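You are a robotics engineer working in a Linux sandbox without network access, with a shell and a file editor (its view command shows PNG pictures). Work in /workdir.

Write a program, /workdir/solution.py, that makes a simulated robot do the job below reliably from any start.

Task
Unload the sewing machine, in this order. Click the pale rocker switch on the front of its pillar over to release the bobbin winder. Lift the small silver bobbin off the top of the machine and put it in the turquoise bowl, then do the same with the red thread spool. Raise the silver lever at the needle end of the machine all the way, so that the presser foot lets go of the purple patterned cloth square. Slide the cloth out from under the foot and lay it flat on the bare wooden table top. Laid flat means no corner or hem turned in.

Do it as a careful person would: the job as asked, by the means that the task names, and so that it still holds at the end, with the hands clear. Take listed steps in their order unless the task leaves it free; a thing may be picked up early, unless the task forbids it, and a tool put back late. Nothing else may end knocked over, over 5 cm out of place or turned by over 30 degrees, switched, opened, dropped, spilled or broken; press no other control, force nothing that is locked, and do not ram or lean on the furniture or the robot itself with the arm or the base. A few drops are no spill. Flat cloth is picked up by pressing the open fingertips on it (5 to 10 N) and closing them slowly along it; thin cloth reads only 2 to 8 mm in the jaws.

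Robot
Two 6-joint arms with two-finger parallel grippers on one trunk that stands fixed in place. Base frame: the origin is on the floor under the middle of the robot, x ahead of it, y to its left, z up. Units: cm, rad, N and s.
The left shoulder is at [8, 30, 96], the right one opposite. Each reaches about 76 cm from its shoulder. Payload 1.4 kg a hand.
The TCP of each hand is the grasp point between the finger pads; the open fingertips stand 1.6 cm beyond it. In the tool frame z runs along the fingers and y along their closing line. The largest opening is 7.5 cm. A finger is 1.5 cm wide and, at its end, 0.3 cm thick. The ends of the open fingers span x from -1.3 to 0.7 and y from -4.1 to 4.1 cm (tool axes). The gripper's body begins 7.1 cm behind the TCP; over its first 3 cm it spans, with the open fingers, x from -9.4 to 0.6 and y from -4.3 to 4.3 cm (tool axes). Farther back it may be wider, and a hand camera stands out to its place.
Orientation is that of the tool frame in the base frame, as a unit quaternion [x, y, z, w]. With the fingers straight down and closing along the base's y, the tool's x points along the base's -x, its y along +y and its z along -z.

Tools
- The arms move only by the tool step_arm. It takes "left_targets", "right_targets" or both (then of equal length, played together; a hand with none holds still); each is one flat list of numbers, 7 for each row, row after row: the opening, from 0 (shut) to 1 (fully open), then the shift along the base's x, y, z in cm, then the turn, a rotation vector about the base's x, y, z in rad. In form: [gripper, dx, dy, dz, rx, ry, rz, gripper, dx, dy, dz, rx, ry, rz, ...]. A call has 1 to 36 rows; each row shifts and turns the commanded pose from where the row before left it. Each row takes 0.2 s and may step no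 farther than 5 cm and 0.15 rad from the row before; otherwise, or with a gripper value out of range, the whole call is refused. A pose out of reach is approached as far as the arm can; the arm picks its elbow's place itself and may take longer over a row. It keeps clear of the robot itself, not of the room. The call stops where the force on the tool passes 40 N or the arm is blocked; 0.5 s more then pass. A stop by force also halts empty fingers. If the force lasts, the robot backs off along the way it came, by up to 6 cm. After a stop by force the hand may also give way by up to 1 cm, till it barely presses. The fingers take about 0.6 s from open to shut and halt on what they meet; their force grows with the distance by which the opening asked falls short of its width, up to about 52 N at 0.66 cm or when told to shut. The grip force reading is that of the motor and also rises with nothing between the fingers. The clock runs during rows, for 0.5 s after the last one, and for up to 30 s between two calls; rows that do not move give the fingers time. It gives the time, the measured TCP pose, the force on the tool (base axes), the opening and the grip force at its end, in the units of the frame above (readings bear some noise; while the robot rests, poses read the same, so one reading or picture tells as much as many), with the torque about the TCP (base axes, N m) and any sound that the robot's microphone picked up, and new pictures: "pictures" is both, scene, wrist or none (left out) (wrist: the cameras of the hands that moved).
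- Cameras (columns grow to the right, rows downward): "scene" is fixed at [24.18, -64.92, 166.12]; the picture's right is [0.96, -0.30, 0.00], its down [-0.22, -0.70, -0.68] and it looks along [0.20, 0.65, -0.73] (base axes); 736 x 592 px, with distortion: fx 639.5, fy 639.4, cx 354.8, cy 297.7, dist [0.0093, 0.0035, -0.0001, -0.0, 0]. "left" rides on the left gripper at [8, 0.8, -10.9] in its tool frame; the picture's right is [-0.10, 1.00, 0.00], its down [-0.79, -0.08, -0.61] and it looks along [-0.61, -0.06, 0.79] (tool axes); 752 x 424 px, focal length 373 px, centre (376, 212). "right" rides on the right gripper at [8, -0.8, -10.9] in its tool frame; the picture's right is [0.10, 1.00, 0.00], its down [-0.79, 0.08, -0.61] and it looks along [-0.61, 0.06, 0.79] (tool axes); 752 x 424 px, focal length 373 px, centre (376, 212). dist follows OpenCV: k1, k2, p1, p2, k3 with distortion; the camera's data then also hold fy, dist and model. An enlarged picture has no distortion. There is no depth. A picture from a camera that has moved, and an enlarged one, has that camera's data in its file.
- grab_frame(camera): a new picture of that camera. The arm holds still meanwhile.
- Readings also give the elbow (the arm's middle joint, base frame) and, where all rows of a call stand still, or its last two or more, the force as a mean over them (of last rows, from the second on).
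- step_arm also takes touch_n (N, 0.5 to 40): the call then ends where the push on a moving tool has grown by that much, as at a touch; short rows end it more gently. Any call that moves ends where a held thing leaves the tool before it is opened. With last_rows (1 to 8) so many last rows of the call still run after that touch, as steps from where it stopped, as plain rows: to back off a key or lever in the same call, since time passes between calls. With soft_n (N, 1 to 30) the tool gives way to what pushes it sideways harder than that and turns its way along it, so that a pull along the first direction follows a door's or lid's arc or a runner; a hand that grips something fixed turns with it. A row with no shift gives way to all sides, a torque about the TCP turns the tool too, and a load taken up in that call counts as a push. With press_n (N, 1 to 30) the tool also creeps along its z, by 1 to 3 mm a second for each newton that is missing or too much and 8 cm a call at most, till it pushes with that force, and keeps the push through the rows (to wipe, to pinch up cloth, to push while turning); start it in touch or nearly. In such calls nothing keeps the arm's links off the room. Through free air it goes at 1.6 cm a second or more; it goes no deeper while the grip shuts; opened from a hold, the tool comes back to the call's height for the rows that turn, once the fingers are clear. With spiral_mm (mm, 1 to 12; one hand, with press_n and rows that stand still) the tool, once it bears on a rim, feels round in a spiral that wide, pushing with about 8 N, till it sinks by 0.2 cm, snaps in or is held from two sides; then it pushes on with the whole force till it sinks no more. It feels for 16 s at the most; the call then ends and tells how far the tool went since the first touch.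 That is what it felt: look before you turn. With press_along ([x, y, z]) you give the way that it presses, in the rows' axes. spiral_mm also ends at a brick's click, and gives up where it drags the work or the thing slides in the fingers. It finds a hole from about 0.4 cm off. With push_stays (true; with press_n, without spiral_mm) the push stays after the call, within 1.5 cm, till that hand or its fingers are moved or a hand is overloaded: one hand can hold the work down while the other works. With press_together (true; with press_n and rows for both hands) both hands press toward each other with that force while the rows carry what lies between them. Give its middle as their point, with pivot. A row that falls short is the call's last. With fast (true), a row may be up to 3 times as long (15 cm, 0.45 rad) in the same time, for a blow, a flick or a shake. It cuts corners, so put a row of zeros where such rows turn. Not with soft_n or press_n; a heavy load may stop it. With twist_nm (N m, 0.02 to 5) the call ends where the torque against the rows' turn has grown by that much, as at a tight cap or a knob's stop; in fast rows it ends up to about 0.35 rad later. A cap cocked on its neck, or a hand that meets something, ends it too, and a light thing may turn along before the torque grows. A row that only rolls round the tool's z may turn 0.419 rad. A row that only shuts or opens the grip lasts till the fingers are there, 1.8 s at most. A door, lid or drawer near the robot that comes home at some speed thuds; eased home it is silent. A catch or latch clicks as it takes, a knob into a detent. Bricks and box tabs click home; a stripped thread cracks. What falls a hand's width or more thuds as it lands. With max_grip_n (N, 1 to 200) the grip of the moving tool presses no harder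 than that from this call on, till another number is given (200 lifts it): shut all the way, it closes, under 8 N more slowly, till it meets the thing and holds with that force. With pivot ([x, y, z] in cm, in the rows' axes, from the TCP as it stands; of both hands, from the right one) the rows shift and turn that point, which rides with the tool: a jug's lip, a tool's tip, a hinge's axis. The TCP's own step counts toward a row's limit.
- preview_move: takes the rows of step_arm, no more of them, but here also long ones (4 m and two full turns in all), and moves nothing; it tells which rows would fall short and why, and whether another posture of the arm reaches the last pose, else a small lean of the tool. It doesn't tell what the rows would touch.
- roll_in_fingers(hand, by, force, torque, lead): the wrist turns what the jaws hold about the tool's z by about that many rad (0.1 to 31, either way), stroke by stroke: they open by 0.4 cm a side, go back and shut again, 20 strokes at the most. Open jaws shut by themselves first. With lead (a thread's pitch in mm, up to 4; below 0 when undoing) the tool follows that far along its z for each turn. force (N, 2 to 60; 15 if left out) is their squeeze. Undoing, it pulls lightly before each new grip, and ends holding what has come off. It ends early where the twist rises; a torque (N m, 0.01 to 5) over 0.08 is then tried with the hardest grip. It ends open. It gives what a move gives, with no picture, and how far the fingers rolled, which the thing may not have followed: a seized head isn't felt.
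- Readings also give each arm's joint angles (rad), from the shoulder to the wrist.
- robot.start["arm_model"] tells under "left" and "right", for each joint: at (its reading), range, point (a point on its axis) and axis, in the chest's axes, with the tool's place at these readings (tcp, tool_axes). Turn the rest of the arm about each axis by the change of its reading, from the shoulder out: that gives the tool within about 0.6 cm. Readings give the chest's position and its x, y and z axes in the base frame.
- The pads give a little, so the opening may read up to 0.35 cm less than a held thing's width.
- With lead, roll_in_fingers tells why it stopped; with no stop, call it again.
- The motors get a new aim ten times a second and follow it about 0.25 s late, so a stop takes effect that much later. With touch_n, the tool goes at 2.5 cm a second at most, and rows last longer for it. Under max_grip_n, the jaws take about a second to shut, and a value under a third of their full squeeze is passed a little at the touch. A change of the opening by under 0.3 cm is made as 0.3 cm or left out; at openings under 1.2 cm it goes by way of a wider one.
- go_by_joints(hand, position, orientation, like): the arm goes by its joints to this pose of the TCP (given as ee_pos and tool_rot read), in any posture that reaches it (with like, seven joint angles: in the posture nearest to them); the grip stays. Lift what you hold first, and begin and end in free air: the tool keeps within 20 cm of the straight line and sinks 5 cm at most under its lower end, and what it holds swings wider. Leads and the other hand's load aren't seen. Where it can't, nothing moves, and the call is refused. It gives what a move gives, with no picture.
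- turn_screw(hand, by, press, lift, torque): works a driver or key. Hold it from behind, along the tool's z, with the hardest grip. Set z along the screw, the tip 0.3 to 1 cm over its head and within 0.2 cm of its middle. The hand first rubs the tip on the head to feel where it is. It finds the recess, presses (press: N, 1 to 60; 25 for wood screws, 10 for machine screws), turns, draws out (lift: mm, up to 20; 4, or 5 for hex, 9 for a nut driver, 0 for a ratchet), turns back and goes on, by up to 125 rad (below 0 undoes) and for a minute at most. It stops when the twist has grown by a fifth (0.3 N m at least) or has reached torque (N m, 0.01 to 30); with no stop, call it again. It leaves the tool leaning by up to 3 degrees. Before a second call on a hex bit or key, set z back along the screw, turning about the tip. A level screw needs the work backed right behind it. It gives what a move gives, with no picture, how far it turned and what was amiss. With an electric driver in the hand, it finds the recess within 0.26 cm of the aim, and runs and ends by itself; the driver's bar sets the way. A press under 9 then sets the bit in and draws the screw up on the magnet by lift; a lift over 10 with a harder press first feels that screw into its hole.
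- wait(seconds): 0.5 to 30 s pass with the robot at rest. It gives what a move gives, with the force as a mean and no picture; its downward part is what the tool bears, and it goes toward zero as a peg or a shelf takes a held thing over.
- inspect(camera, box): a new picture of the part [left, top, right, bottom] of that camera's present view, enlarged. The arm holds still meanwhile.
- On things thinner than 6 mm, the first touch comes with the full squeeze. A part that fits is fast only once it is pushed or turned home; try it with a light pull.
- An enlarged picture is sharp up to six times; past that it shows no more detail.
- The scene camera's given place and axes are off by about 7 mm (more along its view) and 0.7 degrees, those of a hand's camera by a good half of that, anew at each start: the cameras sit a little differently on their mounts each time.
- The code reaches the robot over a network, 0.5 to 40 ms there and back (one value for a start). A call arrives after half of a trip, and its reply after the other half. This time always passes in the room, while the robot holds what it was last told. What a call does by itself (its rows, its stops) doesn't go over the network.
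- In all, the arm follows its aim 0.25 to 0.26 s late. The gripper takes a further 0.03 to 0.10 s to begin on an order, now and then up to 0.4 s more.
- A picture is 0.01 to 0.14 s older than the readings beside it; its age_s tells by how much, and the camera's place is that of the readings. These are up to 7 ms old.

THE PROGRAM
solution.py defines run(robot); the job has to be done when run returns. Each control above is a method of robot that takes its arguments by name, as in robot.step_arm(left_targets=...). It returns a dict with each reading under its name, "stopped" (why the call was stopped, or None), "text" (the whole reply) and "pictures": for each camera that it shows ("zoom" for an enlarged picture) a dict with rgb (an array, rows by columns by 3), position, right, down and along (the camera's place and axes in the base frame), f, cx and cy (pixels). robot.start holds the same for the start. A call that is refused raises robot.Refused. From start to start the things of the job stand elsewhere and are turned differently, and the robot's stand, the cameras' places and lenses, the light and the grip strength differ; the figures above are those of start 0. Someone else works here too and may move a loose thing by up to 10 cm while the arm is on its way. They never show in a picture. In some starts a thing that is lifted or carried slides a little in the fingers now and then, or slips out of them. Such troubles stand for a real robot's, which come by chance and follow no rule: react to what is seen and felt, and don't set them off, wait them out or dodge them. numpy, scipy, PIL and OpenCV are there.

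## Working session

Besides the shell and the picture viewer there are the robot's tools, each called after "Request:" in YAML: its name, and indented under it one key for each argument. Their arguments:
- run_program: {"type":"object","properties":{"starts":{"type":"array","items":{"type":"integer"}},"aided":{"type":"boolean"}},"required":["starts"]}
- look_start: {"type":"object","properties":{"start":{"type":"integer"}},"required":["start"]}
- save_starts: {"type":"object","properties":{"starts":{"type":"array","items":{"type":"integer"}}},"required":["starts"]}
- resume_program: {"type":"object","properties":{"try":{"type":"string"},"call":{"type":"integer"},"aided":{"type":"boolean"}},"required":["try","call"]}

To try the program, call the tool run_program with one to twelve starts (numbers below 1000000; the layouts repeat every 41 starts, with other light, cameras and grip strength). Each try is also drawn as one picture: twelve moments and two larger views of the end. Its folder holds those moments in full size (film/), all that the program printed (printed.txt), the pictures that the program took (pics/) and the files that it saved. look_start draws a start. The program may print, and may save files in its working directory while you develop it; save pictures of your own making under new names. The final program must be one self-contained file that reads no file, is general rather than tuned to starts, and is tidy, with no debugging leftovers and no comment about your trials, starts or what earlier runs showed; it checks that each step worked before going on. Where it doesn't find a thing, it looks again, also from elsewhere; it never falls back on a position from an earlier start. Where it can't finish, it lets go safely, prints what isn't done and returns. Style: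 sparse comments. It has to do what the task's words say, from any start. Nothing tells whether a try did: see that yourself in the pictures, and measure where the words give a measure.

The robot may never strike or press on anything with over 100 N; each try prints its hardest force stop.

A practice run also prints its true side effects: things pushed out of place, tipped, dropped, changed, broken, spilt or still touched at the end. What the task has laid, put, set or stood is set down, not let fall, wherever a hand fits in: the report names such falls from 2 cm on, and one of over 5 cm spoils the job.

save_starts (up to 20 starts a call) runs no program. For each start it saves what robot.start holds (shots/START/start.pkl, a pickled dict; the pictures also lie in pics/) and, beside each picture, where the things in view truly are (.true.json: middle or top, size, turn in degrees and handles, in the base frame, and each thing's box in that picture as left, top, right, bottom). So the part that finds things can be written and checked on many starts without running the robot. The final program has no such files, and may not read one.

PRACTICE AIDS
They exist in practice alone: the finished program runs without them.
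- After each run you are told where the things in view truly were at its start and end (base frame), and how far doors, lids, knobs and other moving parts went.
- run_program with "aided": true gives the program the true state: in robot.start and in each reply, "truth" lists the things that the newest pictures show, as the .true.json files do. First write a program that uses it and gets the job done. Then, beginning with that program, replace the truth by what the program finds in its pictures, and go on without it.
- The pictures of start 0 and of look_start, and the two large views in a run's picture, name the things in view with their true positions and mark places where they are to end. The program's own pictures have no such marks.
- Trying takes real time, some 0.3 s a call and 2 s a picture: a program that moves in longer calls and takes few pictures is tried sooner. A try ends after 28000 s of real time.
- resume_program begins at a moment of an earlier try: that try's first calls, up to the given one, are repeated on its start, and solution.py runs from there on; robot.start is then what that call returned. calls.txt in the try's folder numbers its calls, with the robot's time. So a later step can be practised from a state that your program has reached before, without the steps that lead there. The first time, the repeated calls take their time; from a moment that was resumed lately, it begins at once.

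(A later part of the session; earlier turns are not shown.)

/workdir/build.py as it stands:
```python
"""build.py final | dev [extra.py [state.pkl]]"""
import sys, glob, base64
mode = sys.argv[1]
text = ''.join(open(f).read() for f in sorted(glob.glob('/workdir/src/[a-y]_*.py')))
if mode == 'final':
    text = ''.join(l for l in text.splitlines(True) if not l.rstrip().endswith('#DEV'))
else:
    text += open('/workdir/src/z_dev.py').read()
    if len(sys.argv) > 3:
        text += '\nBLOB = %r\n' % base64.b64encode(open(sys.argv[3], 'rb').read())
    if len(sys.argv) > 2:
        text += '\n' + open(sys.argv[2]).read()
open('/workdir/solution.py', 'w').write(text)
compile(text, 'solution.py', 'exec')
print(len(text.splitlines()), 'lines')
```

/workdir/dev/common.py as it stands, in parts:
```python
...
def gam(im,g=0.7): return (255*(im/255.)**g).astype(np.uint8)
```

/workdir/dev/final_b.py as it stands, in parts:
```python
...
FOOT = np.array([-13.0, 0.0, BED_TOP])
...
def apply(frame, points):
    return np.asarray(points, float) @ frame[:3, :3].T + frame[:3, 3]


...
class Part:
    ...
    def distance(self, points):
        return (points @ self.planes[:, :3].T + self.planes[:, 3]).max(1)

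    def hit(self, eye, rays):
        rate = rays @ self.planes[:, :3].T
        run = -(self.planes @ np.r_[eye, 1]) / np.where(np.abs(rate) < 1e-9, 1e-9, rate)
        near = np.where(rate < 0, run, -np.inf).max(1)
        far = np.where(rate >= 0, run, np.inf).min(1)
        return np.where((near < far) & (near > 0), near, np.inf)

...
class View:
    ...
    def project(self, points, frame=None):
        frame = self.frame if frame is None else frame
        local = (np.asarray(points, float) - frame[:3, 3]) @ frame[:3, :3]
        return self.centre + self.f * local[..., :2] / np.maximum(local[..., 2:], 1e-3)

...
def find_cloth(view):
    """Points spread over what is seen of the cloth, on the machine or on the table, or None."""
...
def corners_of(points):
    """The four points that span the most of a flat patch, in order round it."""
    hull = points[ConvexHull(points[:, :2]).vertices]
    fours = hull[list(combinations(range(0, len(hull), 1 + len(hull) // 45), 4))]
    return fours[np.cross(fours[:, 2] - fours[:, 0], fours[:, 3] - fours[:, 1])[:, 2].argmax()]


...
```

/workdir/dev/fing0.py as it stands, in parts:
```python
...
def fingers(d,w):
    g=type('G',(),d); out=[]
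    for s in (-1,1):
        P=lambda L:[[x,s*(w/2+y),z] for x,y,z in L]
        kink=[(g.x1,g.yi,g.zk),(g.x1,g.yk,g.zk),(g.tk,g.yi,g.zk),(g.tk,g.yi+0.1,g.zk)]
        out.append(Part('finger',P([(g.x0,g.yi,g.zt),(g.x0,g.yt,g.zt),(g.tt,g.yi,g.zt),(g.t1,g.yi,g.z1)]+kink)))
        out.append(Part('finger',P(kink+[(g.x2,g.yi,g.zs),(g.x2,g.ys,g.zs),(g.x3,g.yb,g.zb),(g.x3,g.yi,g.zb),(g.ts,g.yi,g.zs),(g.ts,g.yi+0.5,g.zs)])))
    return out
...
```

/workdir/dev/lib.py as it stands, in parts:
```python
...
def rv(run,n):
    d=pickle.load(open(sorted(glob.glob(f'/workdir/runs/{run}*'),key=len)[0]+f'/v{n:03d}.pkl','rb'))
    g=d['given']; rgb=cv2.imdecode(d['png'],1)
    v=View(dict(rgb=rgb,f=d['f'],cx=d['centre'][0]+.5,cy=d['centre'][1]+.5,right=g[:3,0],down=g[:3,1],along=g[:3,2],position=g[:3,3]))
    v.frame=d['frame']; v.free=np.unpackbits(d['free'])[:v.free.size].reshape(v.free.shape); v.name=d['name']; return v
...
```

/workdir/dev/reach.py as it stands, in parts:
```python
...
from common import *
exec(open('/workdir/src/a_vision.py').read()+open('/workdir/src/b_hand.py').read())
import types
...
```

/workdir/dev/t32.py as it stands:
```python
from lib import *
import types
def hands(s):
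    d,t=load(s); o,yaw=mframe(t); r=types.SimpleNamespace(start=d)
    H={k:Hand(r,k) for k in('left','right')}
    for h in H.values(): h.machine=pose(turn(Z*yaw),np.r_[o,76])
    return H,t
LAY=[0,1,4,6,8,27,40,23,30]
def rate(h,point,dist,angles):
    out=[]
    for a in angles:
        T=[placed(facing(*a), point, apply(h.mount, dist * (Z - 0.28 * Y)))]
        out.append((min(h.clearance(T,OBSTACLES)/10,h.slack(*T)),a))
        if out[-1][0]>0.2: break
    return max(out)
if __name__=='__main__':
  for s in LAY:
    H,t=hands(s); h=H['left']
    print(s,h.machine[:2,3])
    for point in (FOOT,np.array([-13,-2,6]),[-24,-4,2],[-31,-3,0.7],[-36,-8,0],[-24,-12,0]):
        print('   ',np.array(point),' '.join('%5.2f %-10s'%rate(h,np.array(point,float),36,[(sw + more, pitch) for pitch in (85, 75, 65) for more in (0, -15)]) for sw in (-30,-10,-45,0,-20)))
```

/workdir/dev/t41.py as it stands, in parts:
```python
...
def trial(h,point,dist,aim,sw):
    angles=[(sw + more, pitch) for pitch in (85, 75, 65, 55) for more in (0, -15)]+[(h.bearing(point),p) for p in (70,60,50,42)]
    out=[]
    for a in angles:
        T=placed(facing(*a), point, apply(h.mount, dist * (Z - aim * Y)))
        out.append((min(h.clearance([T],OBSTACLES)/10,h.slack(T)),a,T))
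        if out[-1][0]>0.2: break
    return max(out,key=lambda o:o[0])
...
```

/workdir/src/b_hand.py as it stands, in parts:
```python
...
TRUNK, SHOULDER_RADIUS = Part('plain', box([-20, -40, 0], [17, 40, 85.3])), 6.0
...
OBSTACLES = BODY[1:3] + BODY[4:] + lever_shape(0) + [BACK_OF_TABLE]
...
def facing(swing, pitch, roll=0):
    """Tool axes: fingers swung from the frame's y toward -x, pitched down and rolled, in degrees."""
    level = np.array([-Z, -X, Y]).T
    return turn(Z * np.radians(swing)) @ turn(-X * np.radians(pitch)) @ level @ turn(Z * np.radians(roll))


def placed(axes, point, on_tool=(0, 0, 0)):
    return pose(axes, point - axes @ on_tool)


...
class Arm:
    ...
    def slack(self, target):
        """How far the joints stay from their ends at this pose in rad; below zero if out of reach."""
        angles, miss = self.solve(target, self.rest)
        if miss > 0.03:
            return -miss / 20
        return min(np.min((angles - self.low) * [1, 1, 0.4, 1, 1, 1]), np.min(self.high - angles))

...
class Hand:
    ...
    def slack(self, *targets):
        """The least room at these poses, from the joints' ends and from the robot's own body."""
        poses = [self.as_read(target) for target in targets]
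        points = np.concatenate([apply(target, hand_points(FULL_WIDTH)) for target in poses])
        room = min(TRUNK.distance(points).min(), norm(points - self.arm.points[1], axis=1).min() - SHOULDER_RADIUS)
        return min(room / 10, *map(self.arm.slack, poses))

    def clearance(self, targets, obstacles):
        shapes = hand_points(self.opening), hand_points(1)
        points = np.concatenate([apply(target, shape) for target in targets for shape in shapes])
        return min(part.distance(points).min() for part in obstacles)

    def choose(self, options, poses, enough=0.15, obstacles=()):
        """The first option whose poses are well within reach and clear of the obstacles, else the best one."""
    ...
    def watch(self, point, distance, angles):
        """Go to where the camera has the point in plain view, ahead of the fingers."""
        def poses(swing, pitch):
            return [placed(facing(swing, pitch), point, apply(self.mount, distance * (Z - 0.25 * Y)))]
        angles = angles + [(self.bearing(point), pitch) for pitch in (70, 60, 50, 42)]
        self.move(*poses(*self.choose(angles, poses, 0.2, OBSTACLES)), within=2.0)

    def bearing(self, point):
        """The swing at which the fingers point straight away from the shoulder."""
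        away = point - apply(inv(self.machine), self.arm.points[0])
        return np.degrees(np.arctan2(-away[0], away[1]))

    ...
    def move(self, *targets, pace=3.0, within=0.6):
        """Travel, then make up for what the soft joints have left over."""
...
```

Request:
run_program:
  starts: [1238,1234,1260]

```text
start 1238: the program ran to its end; ended at 192 s after 131 calls; force stops 0; side effects: none; picture: runs/066_start1238/film.png
truly, at the start (base frame, cm): bobbin winder clutch middle [62.8, -7.9, 95.0], turned to 16.0 degrees (shut 0.0, open 16.0); bobbin middle [66.8, -6.0, 101.2], turned -135.0 degrees; turquoise bowl middle [51.1, -19.8, 78.5], turned 33.0 degrees; red thread spool middle [61.5, -0.7, 102.4], turned -135.0 degrees; presser foot lever middle [46.3, 16.2, 90.3], turned to 50.0 degrees (shut 0.0, open 50.0); unsewn pot holder middle [48.2, 10.3, 81.8], its own corners [[38.8, 10.7, 81.9], [47.7, 1.4, 81.8], [57.2, 9.9, 81.8], [48.4, 19.1, 81.8]], 100% lying open; mending table top [33.2, 29.0, 76.0], turned -45.0 degrees; iron heat dial middle [37.8, 42.8, 83.9], turned to 0.0 degrees (shut 0.0, open 270.0); iron middle [36.8, 43.8, 83.6], turned -45.0 degrees; presser foot middle [49.2, 12.5, 83.7], slid to 1.2 (shut 0.0, open 1.2); thread tension knob middle [45.7, 9.7, 94.5], turned to 0.0 degrees (shut 0.0, open 240.0); blue thread spool middle [63.6, -28.3, 78.2], turned -135.0 degrees; stitch length knob middle [62.4, -8.3, 89.0], turned to 0.0 degrees (shut 0.0, open 180.0); sewing machine middle [58.0, 2.8, 88.7], turned -45.0 degrees; thread drawer middle [62.5, -16.7, 62.8], slid to 0.0 (shut 0.0, open 32.8); sewing machine flywheel middle [70.4, -9.5, 96.5], turned to -0.0 degrees (shut 0.0, open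 360.0)
truly, at the end (base frame, cm): bobbin winder clutch middle [62.8, -7.9, 95.1], turned to 0.0 degrees (shut 0.0, open 16.0); bobbin middle [53.3, -19.1, 77.4], turned -77.0 degrees; turquoise bowl middle [51.4, -19.6, 78.5], turned 32.0 degrees; red thread spool middle [51.0, -19.9, 78.8], turned -131.0 degrees; presser foot lever middle [45.8, 16.8, 92.0], turned to 0.0 degrees (shut 0.0, open 50.0); unsewn pot holder middle [30.5, 22.6, 76.4], its own corners [[23.3, 28.0, 76.9], [25.0, 15.8, 76.3], [37.4, 16.9, 76.3], [35.7, 29.4, 76.3]], 100% lying open; mending table top [33.2, 29.0, 76.0], turned -45.0 degrees; iron heat dial middle [37.8, 42.8, 83.9], turned to 0.0 degrees (shut 0.0, open 270.0); iron middle [36.8, 43.8, 83.6], turned -45.0 degrees; thread tension knob middle [45.7, 9.7, 94.5], turned to 0.0 degrees (shut 0.0, open 240.0); presser foot middle [49.2, 12.5, 84.9], slid to 0.0 (shut 0.0, open 1.2); iron cord middle [25.3, 66.9, 80.9]
truly, parts that move: bobbin winder clutch turns from 0 (shut) to 16 (open) degrees: 16 at the start, -0 to 16 on the way, 0 at the end; presser foot lever turns from 0 (shut) to 50 (open) degrees: 50 at the start, -0 to 50 on the way, 0 at the end; iron heat dial turns from 0 (shut) to 270 (open) degrees: 0 at the start, 0 to 0 on the way, 0 at the end; presser foot slides from 0 (shut) to 12 (open) mm: 12 at the start, -0 to 12 on the way, 0 at the end; thread tension knob turns from 0 (shut) to 240 (open) degrees: 0 at the start, 0 to 0 on the way, 0 at the end; stitch length knob turns from 0 (shut) to 180 (open) degrees: 0 at the start, 0 to 0 on the way, 0 at the end; thread drawer slides from 0 (shut) to 328 (open) mm: 0 at the start, 0 to 0 on the way, 0 at the end; sewing machine flywheel turns from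 0 (shut) to 360 (open) degrees: -0 at the start, -0 to -0 on the way, -0 at the end

start 1234: the program ran to its end; ended at 187 s after 128 calls; force stops 0; side effects: none; picture: runs/066_start1234/film.png
truly, at the start (base frame, cm): bobbin winder clutch middle [62.8, -15.0, 95.0], turned to 16.0 degrees (shut 0.0, open 16.0); bobbin middle [66.8, -13.1, 101.2], turned -135.0 degrees; turquoise bowl middle [49.3, -24.8, 78.5], turned -119.0 degrees; red thread spool middle [61.5, -7.8, 102.4], turned -135.0 degrees; presser foot lever middle [46.3, 9.1, 90.3], turned to 50.0 degrees (shut 0.0, open 50.0); unsewn pot holder middle [48.2, 3.2, 81.8], its own corners [[38.8, 3.6, 81.9], [47.7, -5.6, 81.8], [57.2, 2.8, 81.8], [48.4, 12.0, 81.8]], 100% lying open; mending table top [33.2, 21.9, 76.0], turned -45.0 degrees; iron heat dial middle [37.8, 35.7, 83.9], turned to 0.0 degrees (shut 0.0, open 270.0); iron middle [36.8, 36.8, 83.6], turned -45.0 degrees; blue thread spool middle [63.6, -35.4, 78.2], turned -135.0 degrees; stitch length knob middle [62.4, -15.4, 89.0], turned to 0.0 degrees (shut 0.0, open 180.0); iron cord middle [25.3, 59.9, 80.9]; presser foot middle [49.2, 5.4, 83.7], slid to 1.2 (shut 0.0, open 1.2); thread tension knob middle [45.7, 2.6, 94.5], turned to 0.0 degrees (shut 0.0, open 240.0); sewing machine middle [58.0, -4.2, 88.7], turned -45.0 degrees; sewing machine flywheel middle [70.4, -16.6, 96.5], turned to -0.0 degrees (shut 0.0, open 360.0)
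truly, at the end (base frame, cm): bobbin winder clutch middle [62.8, -15.0, 95.1], turned to 0.0 degrees (shut 0.0, open 16.0); bobbin middle [51.4, -24.1, 77.4], turned -88.0 degrees; turquoise bowl middle [49.6, -24.7, 78.5], turned -119.0 degrees; red thread spool middle [49.9, -26.2, 78.4], turned -99.0 degrees; presser foot lever middle [45.7, 9.7, 92.0], turned to 0.0 degrees (shut 0.0, open 50.0); unsewn pot holder middle [30.7, 15.9, 76.4], its own corners [[22.4, 19.8, 76.6], [26.9, 8.0, 76.3], [38.8, 12.0, 76.4], [34.3, 23.7, 76.3]], 100% lying open; mending table top [33.2, 21.9, 76.0], turned -45.0 degrees; iron heat dial middle [37.8, 35.7, 83.9], turned to 0.0 degrees (shut 0.0, open 270.0); iron middle [36.8, 36.8, 83.6], turned -45.0 degrees; thread tension knob middle [45.7, 2.6, 94.5], turned to 0.0 degrees (shut 0.0, open 240.0); presser foot middle [49.2, 5.4, 84.9], slid to 0.0 (shut 0.0, open 1.2)
truly, parts that move: bobbin winder clutch turns from 0 (shut) to 16 (open) degrees: 16 at the start, -0 to 16 on the way, 0 at the end; presser foot lever turns from 0 (shut) to 50 (open) degrees: 50 at the start, -0 to 50 on the way, 0 at the end; iron heat dial turns from 0 (shut) to 270 (open) degrees: 0 at the start, 0 to 0 on the way, 0 at the end; stitch length knob turns from 0 (shut) to 180 (open) degrees: 0 at the start, 0 to 0 on the way, 0 at the end; presser foot slides from 0 (shut) to 12 (open) mm: 12 at the start, 0 to 12 on the way, 0 at the end; thread tension knob turns from 0 (shut) to 240 (open) degrees: 0 at the start, 0 to 0 on the way, 0 at the end; sewing machine flywheel turns from 0 (shut) to 360 (open) degrees: -0 at the start, -0 to -0 on the way, -0 at the end; thread drawer slides from 0 (shut) to 328 (open) mm: 0 at the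 start, 0 to 0 on the way, 0 at the end

start 1260: the program ran to its end; ended at 183 s after 126 calls; force stops 0; side effects: none; picture: runs/066_start1260/film.png
truly, at the start (base frame, cm): bobbin winder clutch middle [48.8, -50.0, 95.0], turned to 16.0 degrees (shut 0.0, open 16.0); bobbin middle [53.0, -51.5, 101.2], turned -180.0 degrees; turquoise bowl middle [32.2, -49.4, 78.5], turned -97.0 degrees; red thread spool middle [53.0, -44.0, 102.4], turned -180.0 degrees; presser foot lever middle [54.2, -21.3, 90.3], turned to 50.0 degrees (shut 0.0, open 50.0); unsewn pot holder middle [51.4, -26.8, 81.8], its own corners [[45.0, -19.9, 81.9], [44.7, -32.7, 81.8], [57.4, -33.5, 81.8], [57.7, -20.7, 81.8]], 100% lying open; mending table top [54.0, -3.0, 76.0], turned -90.0 degrees; creased tea towel middle [45.0, 42.7, 77.5], its own corners [[32.0, 60.8, 77.5], [32.0, 27.2, 77.5], [56.2, 25.5, 77.5], [56.3, 59.1, 77.5]], 100% lying open; table ironing board middle [45.0, 43.0, 76.7], turned -90.0 degrees; blue thread spool middle [35.0, -65.0, 78.2], turned -180.0 degrees; stitch length knob middle [48.2, -50.0, 89.0], turned to 0.0 degrees (shut 0.0, open 180.0); sewing machine crank middle [53.0, -63.0, 91.2], turned to -0.0 degrees (shut 0.0, open 360.0); thread drawer middle [42.4, -56.0, 62.8], slid to 0.0 (shut 0.0, open 32.8); iron cord middle [75.2, 29.4, 80.9]; sewing machine flywheel middle [53.0, -56.5, 96.5], turned to -0.0 degrees (shut 0.0, open 360.0); iron heat dial middle [67.0, 3.5, 83.9], turned to 0.0 degrees (shut 0.0, open 270.0)
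truly, at the end (base frame, cm): bobbin winder clutch middle [48.8, -50.0, 95.1], turned to 0.0 degrees (shut 0.0, open 16.0); bobbin middle [33.7, -51.1, 77.4], turned -129.0 degrees; turquoise bowl middle [32.3, -49.7, 78.5], turned -100.0 degrees; red thread spool middle [31.5, -49.5, 78.8], turned -175.0 degrees; presser foot lever middle [54.2, -20.5, 92.0], turned to 0.0 degrees (shut 0.0, open 50.0); unsewn pot holder middle [47.8, -5.6, 76.4], its own corners [[46.3, 3.1, 76.9], [39.1, -7.0, 76.3], [49.2, -14.5, 76.3], [56.4, -4.1, 76.3]], 100% lying open; mending table top [54.0, -3.0, 76.0], turned -90.0 degrees; stitch length knob middle [48.2, -50.0, 89.0], turned to 0.0 degrees (shut 0.0, open 180.0); sewing machine flywheel middle [53.0, -56.5, 96.5], turned to 0.0 degrees (shut 0.0, open 360.0); blue thread spool middle [35.0, -65.0, 78.2], turned -180.0 degrees; sewing machine crank middle [53.0, -63.0, 91.2], turned to 0.0 degrees (shut 0.0, open 360.0); creased tea towel middle [45.0, 42.7, 77.5], its own corners [[32.0, 60.8, 77.5], [32.0, 27.2, 77.5], [56.2, 25.5, 77.5], [56.3, 59.1, 77.5]], 100% lying open; table ironing board middle [45.0, 43.0, 76.7], turned -90.0 degrees; thread tension knob middle [49.2, -25.5, 94.5], turned to 0.0 degrees (shut 0.0, open 240.0); sewing machine middle [53.0, -39.0, 88.7], turned -90.0 degrees
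truly, parts that move: bobbin winder clutch turns from 0 (shut) to 16 (open) degrees: 16 at the start, -0 to 16 on the way, 0 at the end; presser foot lever turns from 0 (shut) to 50 (open) degrees: 50 at the start, -0 to 50 on the way, 0 at the end; stitch length knob turns from 0 (shut) to 180 (open) degrees: 0 at the start, 0 to 0 on the way, 0 at the end; sewing machine crank turns from 0 (shut) to 360 (open) degrees: -0 at the start, -0 to -0 on the way, 0 at the end; thread drawer slides from 0 (shut) to 328 (open) mm: 0 at the start, 0 to 0 on the way, 0 at the end; sewing machine flywheel turns from 0 (shut) to 360 (open) degrees: -0 at the start, -0 to -0 on the way, 0 at the end; iron heat dial turns from 0 (shut) to 270 (open) degrees: 0 at the start, 0 to 0 on the way, 0 at the end; thread tension knob turns from 0 (shut) to 240 (open) degrees: 0 at the start, 0 to 0 on the way, 0 at the end
```

```bash
cd /workdir && for d in runs/066_*; do echo == $d; cat $d/printed.txt; grep -a -E "TEXT|RETRY|BLOCKED|SLIPPED|WHOLE|FLAT" $d/dev.txt | cut -c1-250; done; tail -22 runs/066_start1238/dev.txt | cut -c1-220
```

```text
== runs/066_start1234
  WHOLE True
RETRY
  WHOLE True
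  FLAT 12.201427271054099 0.9373357732690988 1.128122405414849
== runs/066_start1238
  WHOLE True
RETRY
  WHOLE True
  FLAT 10.821720299394974 0.8804745581666461 1.1574713033891546
== runs/066_start1260
  WHOLE True
RETRY
  WHOLE True
  FLAT 12.009585068569653 0.9164341142134861 1.1011113287556946
      err [ 0.13 -0.14  0.01] dq [ -1.5  -4.1   4.8  -8.5 -14.    1.6] lag [ -5.   3.  -3.  -2. -17.  -3.] [1.04 1.27 1.07]
t173.7 l 7 d [-2.92  2.82 -2.14] 20  -> [-31.48  -6.32   3.58] pitch 76 w 0.49 g 13.7 F [-2.69 -2.26  0.7 ] 
      err [-0.06 -0.23 -0.18] dq [ 0.2  0.6  7.6 -7.7 -9.9  7.2] lag [ -3.   6.   0.  -1. -13.   3.] [1.04 1.27 1.07]
t175.8 l 8 d [-4.29  3.58 -1.31] 11  -> [-36.26  -6.67   2.5 ] pitch 85 w 0.49 g 13.6 F [ 0.78 -1.34  1.5 ] 
      err [-0.23 -0.19 -0.14] dq [-2.2 -0.7  9.1 -4.1 -6.9  3.8] lag [-6.  4. 17.  3. -6. -1.] [1.04 1.27 1.07]
t177.5 l 6 d [-0.57  0.09 -0.51] 1  -> [-36.63  -6.83   2.08] pitch 85 w 0.49 g 13.4 F [-0.71  0.14  3.4 ] 
t181.0 l 14 d [0. 0. 0.] 0 {'max_grip_n': 200} -> [-37.31  -7.23   1.8 ] pitch 87 w 6.53 g 0.1 F [1.27 0.14 0.9 ] 
t182.7 l 6 d [ 0.58 -0.09  0.48] 1  -> [-37.33  -7.11   1.94] pitch 87 w 6.54 g 0.1 F [-0.28 -0.42 -1.2 ] 
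t183.8 l 3 d [0. 0. 0.] 0  -> [-37.33  -7.11   1.94] pitch 87 w 6.54 g 0.0 F [-0.5  -1.63 -1.6 ] 
t187.2 l 14 d [ 1.89 -5.55 15.81] 55  -> [-31.94  -9.48  17.3 ] pitch 66 w 6.54 g 0.0 F [-0.21 -0.21 -1.4 ] 
      err [-1.06 -0.52 -0.3 ] dq [-15.5 -48.2  47.9  -4.5 -38.9  -4.6] lag [-3. -5.  8.  3. -3. -0.] [0.95 1.55 0.99]
RETRY
  chose 0.17 [-57.2  70. ]
t189.4 l 8 d [-12.93   9.6    5.9 ] 32  -> [-47.5  -11.63  23.49] pitch 69 w 7.5 g 0.0 F [ 1.06 -2.05 -1.6 ] 
      err [-0.43 -0.32 -0.53] dq [ 32.6 -10.5  20.2   7.1  19.9  29.5] lag [ 3. -2.  7.  7.  3.  4.] [0.87 1.31 0.99]
  look v41 q 0.85 moved [ 0.08 -0.1   0.32] joints [-0.4  0.5 -0.3  0.8 -1.8 -0.5] at [-47.43 -11.82  23.8 ]
  WHOLE True
  CLOTH [[-25.0, -4.4, 0.7], [-34.8, 3.1, 0.7], [-41.8, -5.1, 0.7], [-33.1, -13.9, 0.7]] sides [12.52 12.37 10.82 12.41] spot [-36.6   -7.38   0.7 ]
  FLAT 10.821720299394974 0.8804745581666461 1.1574713033891546
t191.5 l 7 d [10.88  6.05  6.46] 22  -> [-43.63   0.05  30.22] pitch 70 w 7.5 g 0.0 F [-1.06 -1.2  -2.3 ] 
      err [-0.4   0.02 -0.26] dq [-14.5  -1.7  11.2   0.7  -0.2 -13.1] lag [-3.  3.  4.  7.  3. -4.] [0.87 1.22 0.99]
=== STATE 7 time 136.7 191.5
```

```bash
cd /workdir && ls runs/066_start1238/v04*.jpg runs/066_start1234/v04*.jpg runs/066_start1260/v04*.jpg; cd dev; cat > t47.py <<'E'
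from lib import *
ims=[]
for run in ('066_start1238','066_start1234','066_start1260'):
    n=int(sorted(glob.glob(f'/workdir/runs/{run}/v*.pkl'))[-1][-7:-4]); v=rv(run,n)
    c=find_cloth(v); m=c.mean(0)
    g=np.stack(np.meshgrid(np.linspace(-11,11,500),np.linspace(11,-11,500),[0.7]),-1).reshape(500,500,3)+m*[1,1,0]
    im=cv2.remap(gam(v.raw,0.75),v.project(g).astype(np.float32),None,cv2.INTER_CUBIC)
    px=lambda p:((p[:,:2]-m[:2])*[1,-1]*500/22+250).round().astype(np.int32)
    cv2.polylines(im,[px(c[ConvexHull(c[:,:2]).vertices])],True,(0,255,0),1); cv2.polylines(im,[px(corners_of(c))],True,(255,255,0),1)
    ims.append(im)
cv2.imwrite('/workdir/view/a.png',np.concatenate(ims,1)[...,::-1])
E
python3 t47.py
```

```text
runs/066_start1234/v040.jpg
runs/066_start1234/v041.jpg
runs/066_start1238/v040.jpg
runs/066_start1238/v041.jpg
runs/066_start1238/v042.jpg
runs/066_start1260/v040.jpg
runs/066_start1260/v041.jpg
```

View /workdir/view/a.png

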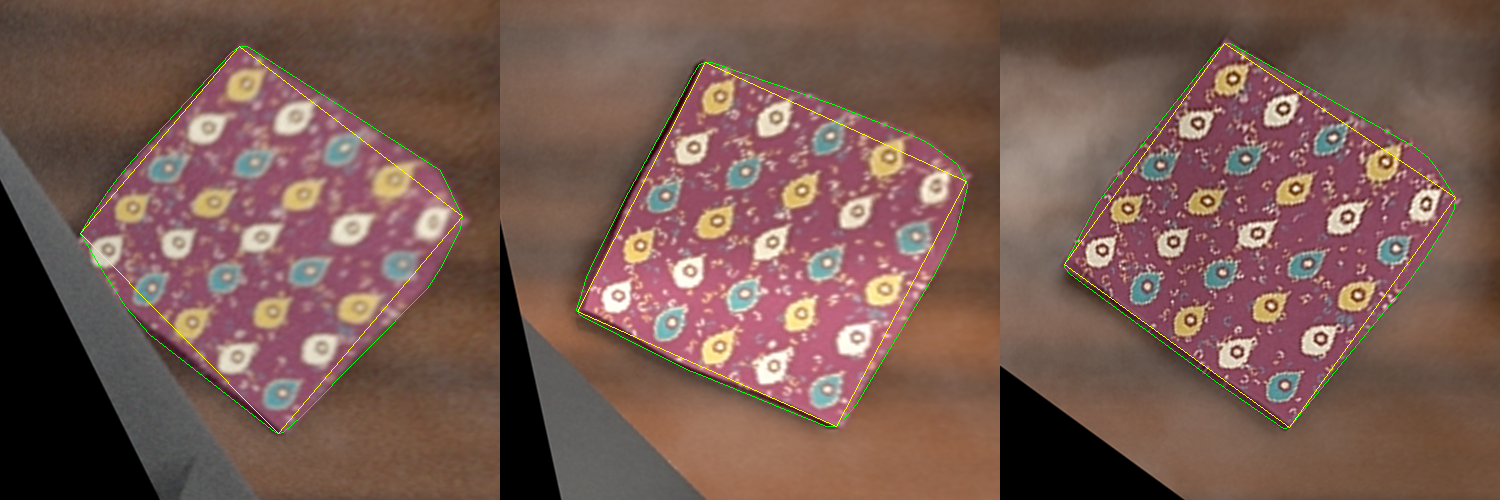

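```bash
cd /workdir/dev; cat > t48.py <<'E'
from t32 import *
v=rv('066_start1238',41); H,t=hands(8); h=H['left']
eye=apply(h.machine,v.frame[:3,3]); print('eye',eye)
m=find_cloth(v).mean(0)
for px in ((0,130),(258,500)):
    p=np.r_[m[:2]+(np.array(px)-250)*22/500*[1,-1],0.7]; b=apply(h.machine,p); k=(85.3-eye[2])/(b[2]-eye[2]); print(b,eye+k*(b-eye))
def rate(h,point,a,dist=39):
    T=placed(facing(*a), point, apply(h.mount, dist * (Z - .25 * Y)))
    eye=(h.machine@T@h.mount)[:3,3]; b=apply(h.machine,point)-X*9.5
    k=(85.3-eye[2])/(b[2]-eye[2])
    return min(h.clearance([T],OBSTACLES)/10,h.slack(T)),(eye+k*(b-eye))[0]-17
for s in LAY:
    H,t=hands(s); h=H['left']; print(s)
    for pitch in (85,75,65):
        print('   ',pitch,' | '.join('%3d: %5.2f %4.1f'%(sw,*rate(h,np.array([-34,-5.5,.7]),(sw,pitch))) for sw in (-45,-30,-15,0,15,30)))
E
python3 t48.py
```

```text
eye [  5.2   31.09 106.78]
[25.5  34.44 76.7 ] [19.7  33.48 85.3 ]
[22.02 14.9  76.7 ] [17.21 19.53 85.3 ]
0
    85 -45:  0.14  8.3 | -30:  0.12  8.4 | -15:  0.09  8.7 |   0:  0.06  9.4 |  15:  0.01 10.3 |  30: -0.06 11.4
    75 -45:  0.31  6.4 | -30:  0.26  6.5 | -15:  0.19  7.1 |   0:  0.10  8.1 |  15: -0.01  9.5 |  30: -0.22 11.1
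    65 -45:  0.42  4.0 | -30:  0.34  4.2 | -15:  0.24  5.1 |   0:  0.10  6.5 |  15: -0.10  8.4 |  30: -0.53 10.7
1
    85 -45:  0.06 15.3 | -30:  0.01 15.4 | -15: -0.08 15.7 |   0: -0.24 16.4 |  15: -0.64 17.3 |  30: -0.58 18.4
    75 -45:  0.34 13.4 | -30:  0.24 13.5 | -15:  0.11 14.1 |   0: -0.11 15.1 |  15: -0.70 16.5 |  30: -0.63 18.1
    65 -45:  0.55 11.0 | -30:  0.41 11.2 | -15:  0.21 12.1 |   0: -0.09 13.5 |  15: -0.64 15.4 |  30: -0.85 17.7
4
    85 -45:  0.10  1.2 | -30:  0.09  1.3 | -15:  0.08  1.6 |   0:  0.06  2.3 |  15:  0.04  3.2 |  30: -0.03  4.3
    75 -45:  0.18 -0.7 | -30:  0.16 -0.6 | -15:  0.12  0.0 |   0:  0.06  1.0 |  15: -0.03  2.4 |  30: -0.24  4.0
    65 -45:  0.19 -3.1 | -30:  0.17 -2.9 | -15:  0.12 -2.1 |   0: -0.06 -0.6 |  15: -0.23  1.3 |  30: -0.46  3.6
6
    85 -45:  0.14  8.3 | -30:  0.13  8.4 | -15:  0.11  8.7 |   0:  0.09  9.4 |  15:  0.06 10.3 |  30:  0.02 11.4
    75 -45:  0.30  6.4 | -30:  0.27  6.5 | -15:  0.22  7.1 |   0:  0.16  8.1 |  15:  0.08  9.5 |  30: -0.02 11.1
    65 -45:  0.19  4.0 | -30:  0.34  4.2 | -15:  0.28  5.1 |   0:  0.19  6.5 |  15:  0.07  8.4 |  30: -0.15 10.7
8
    85 -45:  0.07  1.2 | -30:  0.07  1.3 | -15:  0.06  1.7 |   0:  0.06  2.3 |  15:  0.04  3.2 |  30:  0.03  4.3
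    75 -45:  0.13 -0.7 | -30:  0.12 -0.5 | -15:  0.10  0.0 |   0:  0.08  1.0 |  15:  0.04  2.4 |  30: -0.08  4.0
    65 -45: -0.26 -3.1 | -30:  0.08 -2.9 | -15:  0.10 -2.0 |   0:  0.04 -0.6 |  15: -0.13  1.4 |  30: -0.28  3.6
27
    85 -45:  0.11  8.3 | -30:  0.08  8.4 | -15:  0.04  8.7 |   0: -0.02  9.4 |  15: -0.13 10.3 |  30: -0.26 11.4
    75 -45:  0.30  6.4 | -30:  0.23  6.5 | -15:  0.12  7.1 |   0: -0.01  8.1 |  15: -0.29  9.5 |  30: -0.85 11.1
    65 -45:  0.44  4.0 | -30:  0.32  4.2 | -15:  0.16  5.0 |   0: -0.06  6.5 |  15: -0.63  8.4 |  30: -0.75 10.7
40
    85 -45:  0.11 15.4 | -30:  0.09 15.5 | -15:  0.05 15.9 |   0: -0.02 16.5 |  15: -0.14 17.4 |  30: -0.32 18.5
    75 -45:  0.37 13.5 | -30:  0.31 13.6 | -15:  0.22 14.2 |   0:  0.09 15.2 |  15: -0.12 16.6 |  30: -0.74 18.2
    65 -45:  0.58 11.1 | -30:  0.48 11.3 | -15:  0.33 12.2 |   0:  0.14 13.6 |  15: -0.19 15.5 |  30: -0.68 17.8
23
    85 -45: -0.48 30.3 | -30: -0.43 29.4 | -15: -0.43 28.9 |   0: -0.43 28.6 |  15: -0.45 28.7 |  30: -0.52 29.0
    75 -45:  0.19 29.0 | -30:  0.29 27.9 | -15:  0.33 27.1 |   0:  0.30 26.7 |  15:  0.20 26.8 |  30:  0.02 27.4
    65 -45:  0.51 27.5 | -30:  0.59 25.9 | -15:  0.61 24.8 |   0:  0.59 24.3 |  15:  0.52 24.5 |  30:  0.31 25.3
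30
    85 -45: -0.44 20.4 | -30: -0.44 19.5 | -15: -0.47 19.0 |   0: -0.54 18.7 |  15: -0.66 18.8 |  30: -0.82 19.2
    75 -45:  0.30 19.1 | -30:  0.30 18.0 | -15:  0.23 17.2 |   0:  0.08 16.8 |  15: -0.35 16.9 |  30: -0.62 17.5
    65 -45:  0.59 17.6 | -30:  0.59 16.0 | -15:  0.53 14.9 |   0:  0.41 14.4 |  15:  0.10 14.6 |  30: -0.47 15.5
```

```bash
cd /workdir && python3 - <<'E'
p='src/b_hand.py'; t=open(p).read()
a='''        """Go to where the camera has the point in plain view, ahead of the fingers."""
        def poses(swing, pitch):
            return [placed(facing(swing, pitch), point, apply(self.mount, distance * (Z - 0.25 * Y)))]
        angles = angles + [(self.bearing(point), pitch) for pitch in (70, 60, 50, 42)]
        self.move(*poses(*self.choose(angles, poses, 0.2, OBSTACLES)), within=2.0)
'''
b='''        """Go to where the camera has the point in plain view, ahead of the fingers and past the trunk."""
        def poses(swing, pitch):
            return [placed(facing(swing, pitch), point, apply(self.mount, distance * (Z - 0.25 * Y)))]

        def past_trunk(option):
            eye = (self.machine @ poses(*option)[0] @ self.mount)[:3, 3]
            return np.isinf(TRUNK.hit(eye, apply(self.machine, [point]) - 10.5 * X - eye)[0])
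        angles = angles + [(self.bearing(point), pitch) for pitch in (70, 60, 50, 42)]
        angles = [option for option in angles if past_trunk(option) and self.slack(*poses(*option)) > 0] or angles
        self.move(*poses(*self.choose(angles, poses, 0.2, OBSTACLES)), within=2.0)
'''
assert t.count(a)==1
open(p,'w').write(t.replace(a,b))
E
cd dev; cat > t49.py <<'E'
from t32 import *
def chosen(h,*a):
    got=[]; h.move=lambda T,**k:got.append(T); t=time.process_time(); h.watch(*a); T=got[0]; z=T[:3,2]
    return '(%3.0f,%2.0f) %.2f %.1fs'%(np.degrees(np.arctan2(-z[0],z[1])),np.degrees(np.arcsin(-z[2])),h.slack(T),time.process_time()-t)
opts=lambda sw:[(sw + more, pitch) for pitch in (85, 75, 65, 55) for more in (0, -15)]
for s in LAY:
    H,t=hands(s); h=H['left']
    line=' | '.join(chosen(h,np.array(p,float),39,opts(-30)) for p in (FOOT,[-32,-4.5,.7],[-34.3,-5.7,.7],[-36,-8,.7]))
    h=H['right']; line+=' || '
    for point in ([22, -10, 0], [-20, -10, 0], [4, -14, 0]):
        sw=h.bearing(point); line+=chosen(h,point,42,[(sw / 2, 100), (sw, 100), (sw / 2, 90), (sw, 90), (sw, 80)])+' | '
    print('%2d'%s,line)
E
python3 t49.py
```

```text
 0 (-45,65) 0.38 0.1s | (-30,75) 0.28 0.1s | (-30,75) 0.25 0.1s | (-30,75) 0.22 0.1s || (-42,60) 0.47 0.1s | ( -4,70) 0.49 0.1s | (-31,70) 0.48 0.1s | 
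 1 (-45,55) 0.38 0.2s | (-30,75) 0.23 0.1s | (-30,75) 0.24 0.1s | (-30,75) 0.24 0.1s || (-48,60) 0.28 0.1s | (-15,70) 0.49 0.1s | (-39,70) 0.41 0.1s | 
 4 (-45,65) 0.38 0.1s | (-45,75) 0.23 0.1s | (-45,85) 0.10 0.0s | (-80,70) 0.16 0.3s || (-42,70) 0.38 0.1s | (  2,70) 0.48 0.1s | (-29,70) 0.49 0.1s | 
 6 (-30,65) 0.30 0.1s | (-30,75) 0.30 0.1s | (-30,75) 0.26 0.1s | (-30,75) 0.21 0.1s || (-36,60) 0.46 0.1s | (  1,70) 0.47 0.1s | (-24,70) 0.46 0.1s | 
 8 (-30,65) 0.29 0.1s | (-61,70) 0.23 0.1s | (-45,85) 0.07 0.0s | (-30,75) 0.04 0.3s || (-35,70) 0.35 0.1s | (  7,70) 0.49 0.1s | (-21,70) 0.49 0.1s | 
27 (-45,65) 0.22 0.1s | (-30,75) 0.23 0.1s | (-30,75) 0.22 0.1s | (-30,75) 0.20 0.1s || (-48,60) 0.48 0.1s | (-11,70) 0.48 0.1s | (-38,70) 0.48 0.1s | 
40 (-45,65) 0.27 0.1s | (-30,75) 0.31 0.1s | (-30,75) 0.31 0.1s | (-30,75) 0.29 0.1s || (-43,60) 0.28 0.1s | ( -9,70) 0.47 0.1s | (-33,70) 0.38 0.1s | 
23 (-30,55) 0.50 0.1s | (-30,75) 0.27 0.1s | (-30,75) 0.30 0.1s | (-30,75) 0.33 0.1s || (-13,70) 0.49 0.1s | ( 33,70) 0.46 0.1s | (  9,70) 0.46 0.1s | 
30 (-30,55) 0.25 0.1s | (-30,75) 0.25 0.1s | (-30,75) 0.31 0.1s | (-30,75) 0.35 0.1s || (-40,70) 0.49 0.1s | ( 17,70) 0.40 0.1s | (-21,70) 0.34 0.1s | 
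```

```bash
cd /workdir && python3 - <<'E'
p='src/b_hand.py'; t=open(p).read()
a=t[t.index("        def past_trunk(option):"):t.index("        self.move(*poses(*self.choose(angles, poses, 0.2, OBSTACLES)), within=2.0)")]
b='''        def past_trunk(target):
            line = np.linspace((self.machine @ target @ self.mount)[:3, 3], apply(self.machine, point) - 9.5 * X)
            return min(TRUNK.distance(line).min(), 2.5) if self.slack(target) > 0 else -99
        angles = angles + [(self.bearing(point), pitch) for pitch in (70, 60, 50, 42)]
        rooms = [past_trunk(*poses(*option)) for option in angles]
        angles = [option for option, room in zip(angles, rooms) if room > max(rooms) - 0.7]
'''
open(p,'w').write(t.replace(a,b))
E
cd dev; python3 t49.py; sed -i 's/for dist,aim in .*/for dist,aim in ((39,.25),(39,.28),(41,.25)):/; s/(85, 75, 65, 55)/(85,)/; s/+\[(h.bearing(point),p) for p in (70,60,50,42)\]//' t41.py; python3 t41.py
```

```text
 0 (-45,65) 0.38 0.1s | (-30,75) 0.28 0.1s | (-30,75) 0.25 0.1s | (-30,75) 0.22 0.1s || (-42,60) 0.47 0.1s | ( -4,70) 0.49 0.1s | (-31,70) 0.48 0.1s | 
 1 (-45,55) 0.38 0.2s | (-30,75) 0.23 0.1s | (-30,75) 0.24 0.1s | (-30,75) 0.24 0.1s || (-48,60) 0.28 0.1s | (-15,70) 0.49 0.1s | (-39,70) 0.41 0.1s | 
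 4 (-45,65) 0.38 0.1s | (-45,85) 0.12 0.1s | (-45,85) 0.10 0.1s | (-45,85) 0.07 0.1s || (-42,70) 0.38 0.1s | (  2,70) 0.48 0.1s | (-29,70) 0.49 0.1s | 
 6 (-30,65) 0.30 0.1s | (-30,75) 0.30 0.1s | (-30,75) 0.26 0.1s | (-30,75) 0.21 0.1s || (-36,60) 0.46 0.1s | (  1,70) 0.47 0.1s | (-24,70) 0.46 0.1s | 
 8 (-30,65) 0.29 0.1s | (-45,85) 0.10 0.1s | (-45,85) 0.07 0.1s | (-45,85) 0.02 0.2s || (-35,70) 0.35 0.1s | (  7,70) 0.49 0.1s | (-21,70) 0.49 0.1s | 
27 (-45,65) 0.22 0.1s | (-30,75) 0.23 0.1s | (-30,75) 0.22 0.1s | (-30,75) 0.20 0.1s || (-48,60) 0.48 0.1s | (-11,70) 0.48 0.1s | (-38,70) 0.48 0.1s | 
40 (-45,65) 0.27 0.1s | (-30,75) 0.31 0.1s | (-30,75) 0.31 0.1s | (-30,75) 0.29 0.1s || (-43,60) 0.28 0.1s | ( -9,70) 0.47 0.1s | (-33,70) 0.38 0.1s | 
23 (-30,55) 0.50 0.1s | (-30,75) 0.27 0.1s | (-30,75) 0.30 0.1s | (-30,75) 0.33 0.1s || (-13,70) 0.49 0.1s | ( 33,70) 0.46 0.1s | (  9,70) 0.46 0.1s | 
30 (-30,55) 0.25 0.1s | (-30,75) 0.25 0.1s | (-30,75) 0.31 0.1s | (-30,75) 0.35 0.1s || (-40,70) 0.49 0.1s | ( 17,70) 0.40 0.1s | (-21,70) 0.34 0.1s | 
 0  | -0.86 [-45  85] 0.13 [-45  85] margin 16-35 | -0.96 [-45  85] 0.10 [-45  85] margin 12-32 | -0.91 [-45  85] 0.06 [-45  85] margin 20-38
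 1  | -1.59 [-45  85] 0.01 [-45  85] margin 23-32 | -1.68 [-45  85] -0.08 [-45  85] margin 12-34 | -1.60 [-45  85] -0.09 [-45  85] margin 27-34
 4  | -0.60 [-45  85] 0.12 [-45  85] margin 20-30 | -0.64 [-45  85] 0.09 [-45  85] margin 12-32 | -0.67 [-45  85] 0.04 [-45  85] margin 23-34
 6  | -0.67 [-45  85] 0.14 [-45  85] margin 22-32 | -0.76 [-45  85] 0.11 [-45  85] margin 13-32 | -0.73 [-45  85] 0.07 [-45  85] margin 25-34
 8  | -0.72 [-30  85] 0.10 [-45  85] margin 23-32 | -0.67 [-30  85] 0.08 [-45  85] margin 12-33 | -0.74 [-30  85] 0.02 [-45  85] margin 26-33
27  | -1.16 [-45  85] 0.10 [-45  85] margin 21-32 | -1.25 [-45  85] 0.06 [-45  85] margin 13-32 | -1.19 [-45  85] 0.03 [-45  85] margin 25-35
40  | -1.33 [-45  85] 0.09 [-45  85] margin 19-30 | -1.42 [-45  85] 0.04 [-45  85] margin 13-32 | -1.34 [-45  85] 0.02 [-45  85] margin 23-34
23  | -1.68 [-30  85] -0.49 [-30  85] margin 21-32 | -1.77 [-30  85] -0.60 [-30  85] margin 13-33 | -1.67 [-30  85] -0.55 [-30  85] margin 25-35
30  | -2.12 [-45  85] -0.58 [-30  85] margin 21-32 | -2.21 [-45  85] -0.70 [-30  85] margin 13-32 | -2.10 [-45  85] -0.61 [-30  85] margin 25-36
```

```bash
cd /workdir && python3 build.py dev && python3 -c "print(1279%41,1275%41)"; for f in dev/x1[0-9].py; do echo "## $f"; head -14 $f | cut -c1-150; done | head -120
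```

```text
1500 lines
8 4
## dev/x10.py
THINGS = [Bobbin]
#VAR
def run(robot):
    job = Job(robot)
    dev_start(job)
    try:
        for thing in THINGS:
            job.persist(job.unload, thing)
    except Unfinished as e:
        print(e)
        job.let_go()
## dev/x11.py
DROPS = [(6, -12, 30), (4, -14, 20)]
#VAR
def run(robot):
    job = Job(robot)
    dev_start(job)
    hand = job.right
    try:
        for thing, at in zip((Bobbin, Spool), DROPS):
            job.lift_off(thing)
            if at == 'moved':
                job.bowl = job.bowl + [-7, 1, 0]
            elif at == 'fail':
                raise Unfinished('test')
            else:
## dev/x12.py
K = 1
#VAR
COUNT = [0]
def dev_cloth(job):
    COUNT[0] += 1
    if COUNT[0] == K:
        hand = job.left
        hand.grip(2)
        hand.travel(shift(Z * 2.5) @ hand.tool, free=False)
        hand.grip(0)
        dlog('FAKE SLIP')
## dev/x13.py
UP, START, GOAL, SW, PITCH, AT = 15, (-27, -2), (-39, -9), -60, 70, (-34, -6, 1)
#VAR
def snap(job, name):
    r = job.robot.grab_frame(camera='scene')
    v = View(r['pictures']['scene'])
    c = [x for x in r['truth'] if x['name'] == 'unsewn pot holder'] if 'truth' in r else []
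    dev_save(job.left.picture(), name)
    if c:
        dlog('  TRUTH unsewn', name, c[0]['lies_open'], apply(inv(job.left.machine), c[0]['own_corners']).round(1).tolist())

def run(robot):
    job = Job(robot)
    dev_start(job)
    hand = job.left
## dev/x14.py
AT = [-34, -6, 0.7]
#VAR
def run(robot):
    job = Job(robot)
    dev_start(job)
    hand = job.left
    hand.note(robot.start)
    hand.unwind()
    hand.shots = [0] * 4
    job.cloth = np.array(AT)
    try:
        job.persist(job.lay_cloth)
    except Unfinished as e:
        print(e)
## dev/x15.py
AT, INSET, OPEN, UP, PICK = (-34, -6, 1), 2.3, 3.5, 12, 0
#VAR
def snap(job, name):
    r = job.robot.grab_frame(camera='scene')
    c = [x for x in r['truth'] if x['name'] == 'unsewn pot holder'] if 'truth' in r else []
    dev_save(job.left.picture(), name)
    if c:
        dlog('  TRUTH unsewn', name, c[0]['lies_open'], apply(inv(job.left.machine), c[0]['own_corners']).round(1).tolist())

def run(robot):
    job = Job(robot)
    dev_start(job)
    hand = job.left
    hand.note(robot.start)
## dev/x16.py
def run(robot):
    job = Job(robot)
    dev_start(job)
    job.persist(job.unload, Bobbin)
    job.persist(job.unload, Spool)
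## dev/x17.py
FORCE, WIDE, ROWS, STEADY = 3.5, 5, 9, False
#VAR
def run(robot):
    job = Job(robot)
    dev_start(job)
    hand = job.left
    hand.note(robot.start)
    dev_truth(job, 'unsewn pot holder')
    hand.stroke(FORCE, 1.3, WIDE)
    hand.travel(shift(Z * 3 - hand.tool[:3, 2] * 3) @ hand.tool)
    hand.shots = [0] * 4
    job.cloth = np.array([-32, -4, 0.7])
    lies_flat(job.see_cloth())
    dev_truth(job, 'unsewn pot holder')
## dev/x18.py
#VAR
def run(robot):
    job = Job(robot)
    dev_start(job)
    hand = job.left
    hand.note(robot.start)
    hand.stroke(6, 1.3, 6.5)
    hand.travel(shift(Z * 3 - hand.tool[:3, 2] * 3) @ hand.tool)
    hand.shots = [0] * 4
    job.cloth = np.array([-32, -4, 0.7])
    for k in range(4):
        cloth = job.see_cloth()
        lies_flat(cloth)
        dev_truth(job, 'unsewn pot holder')
```

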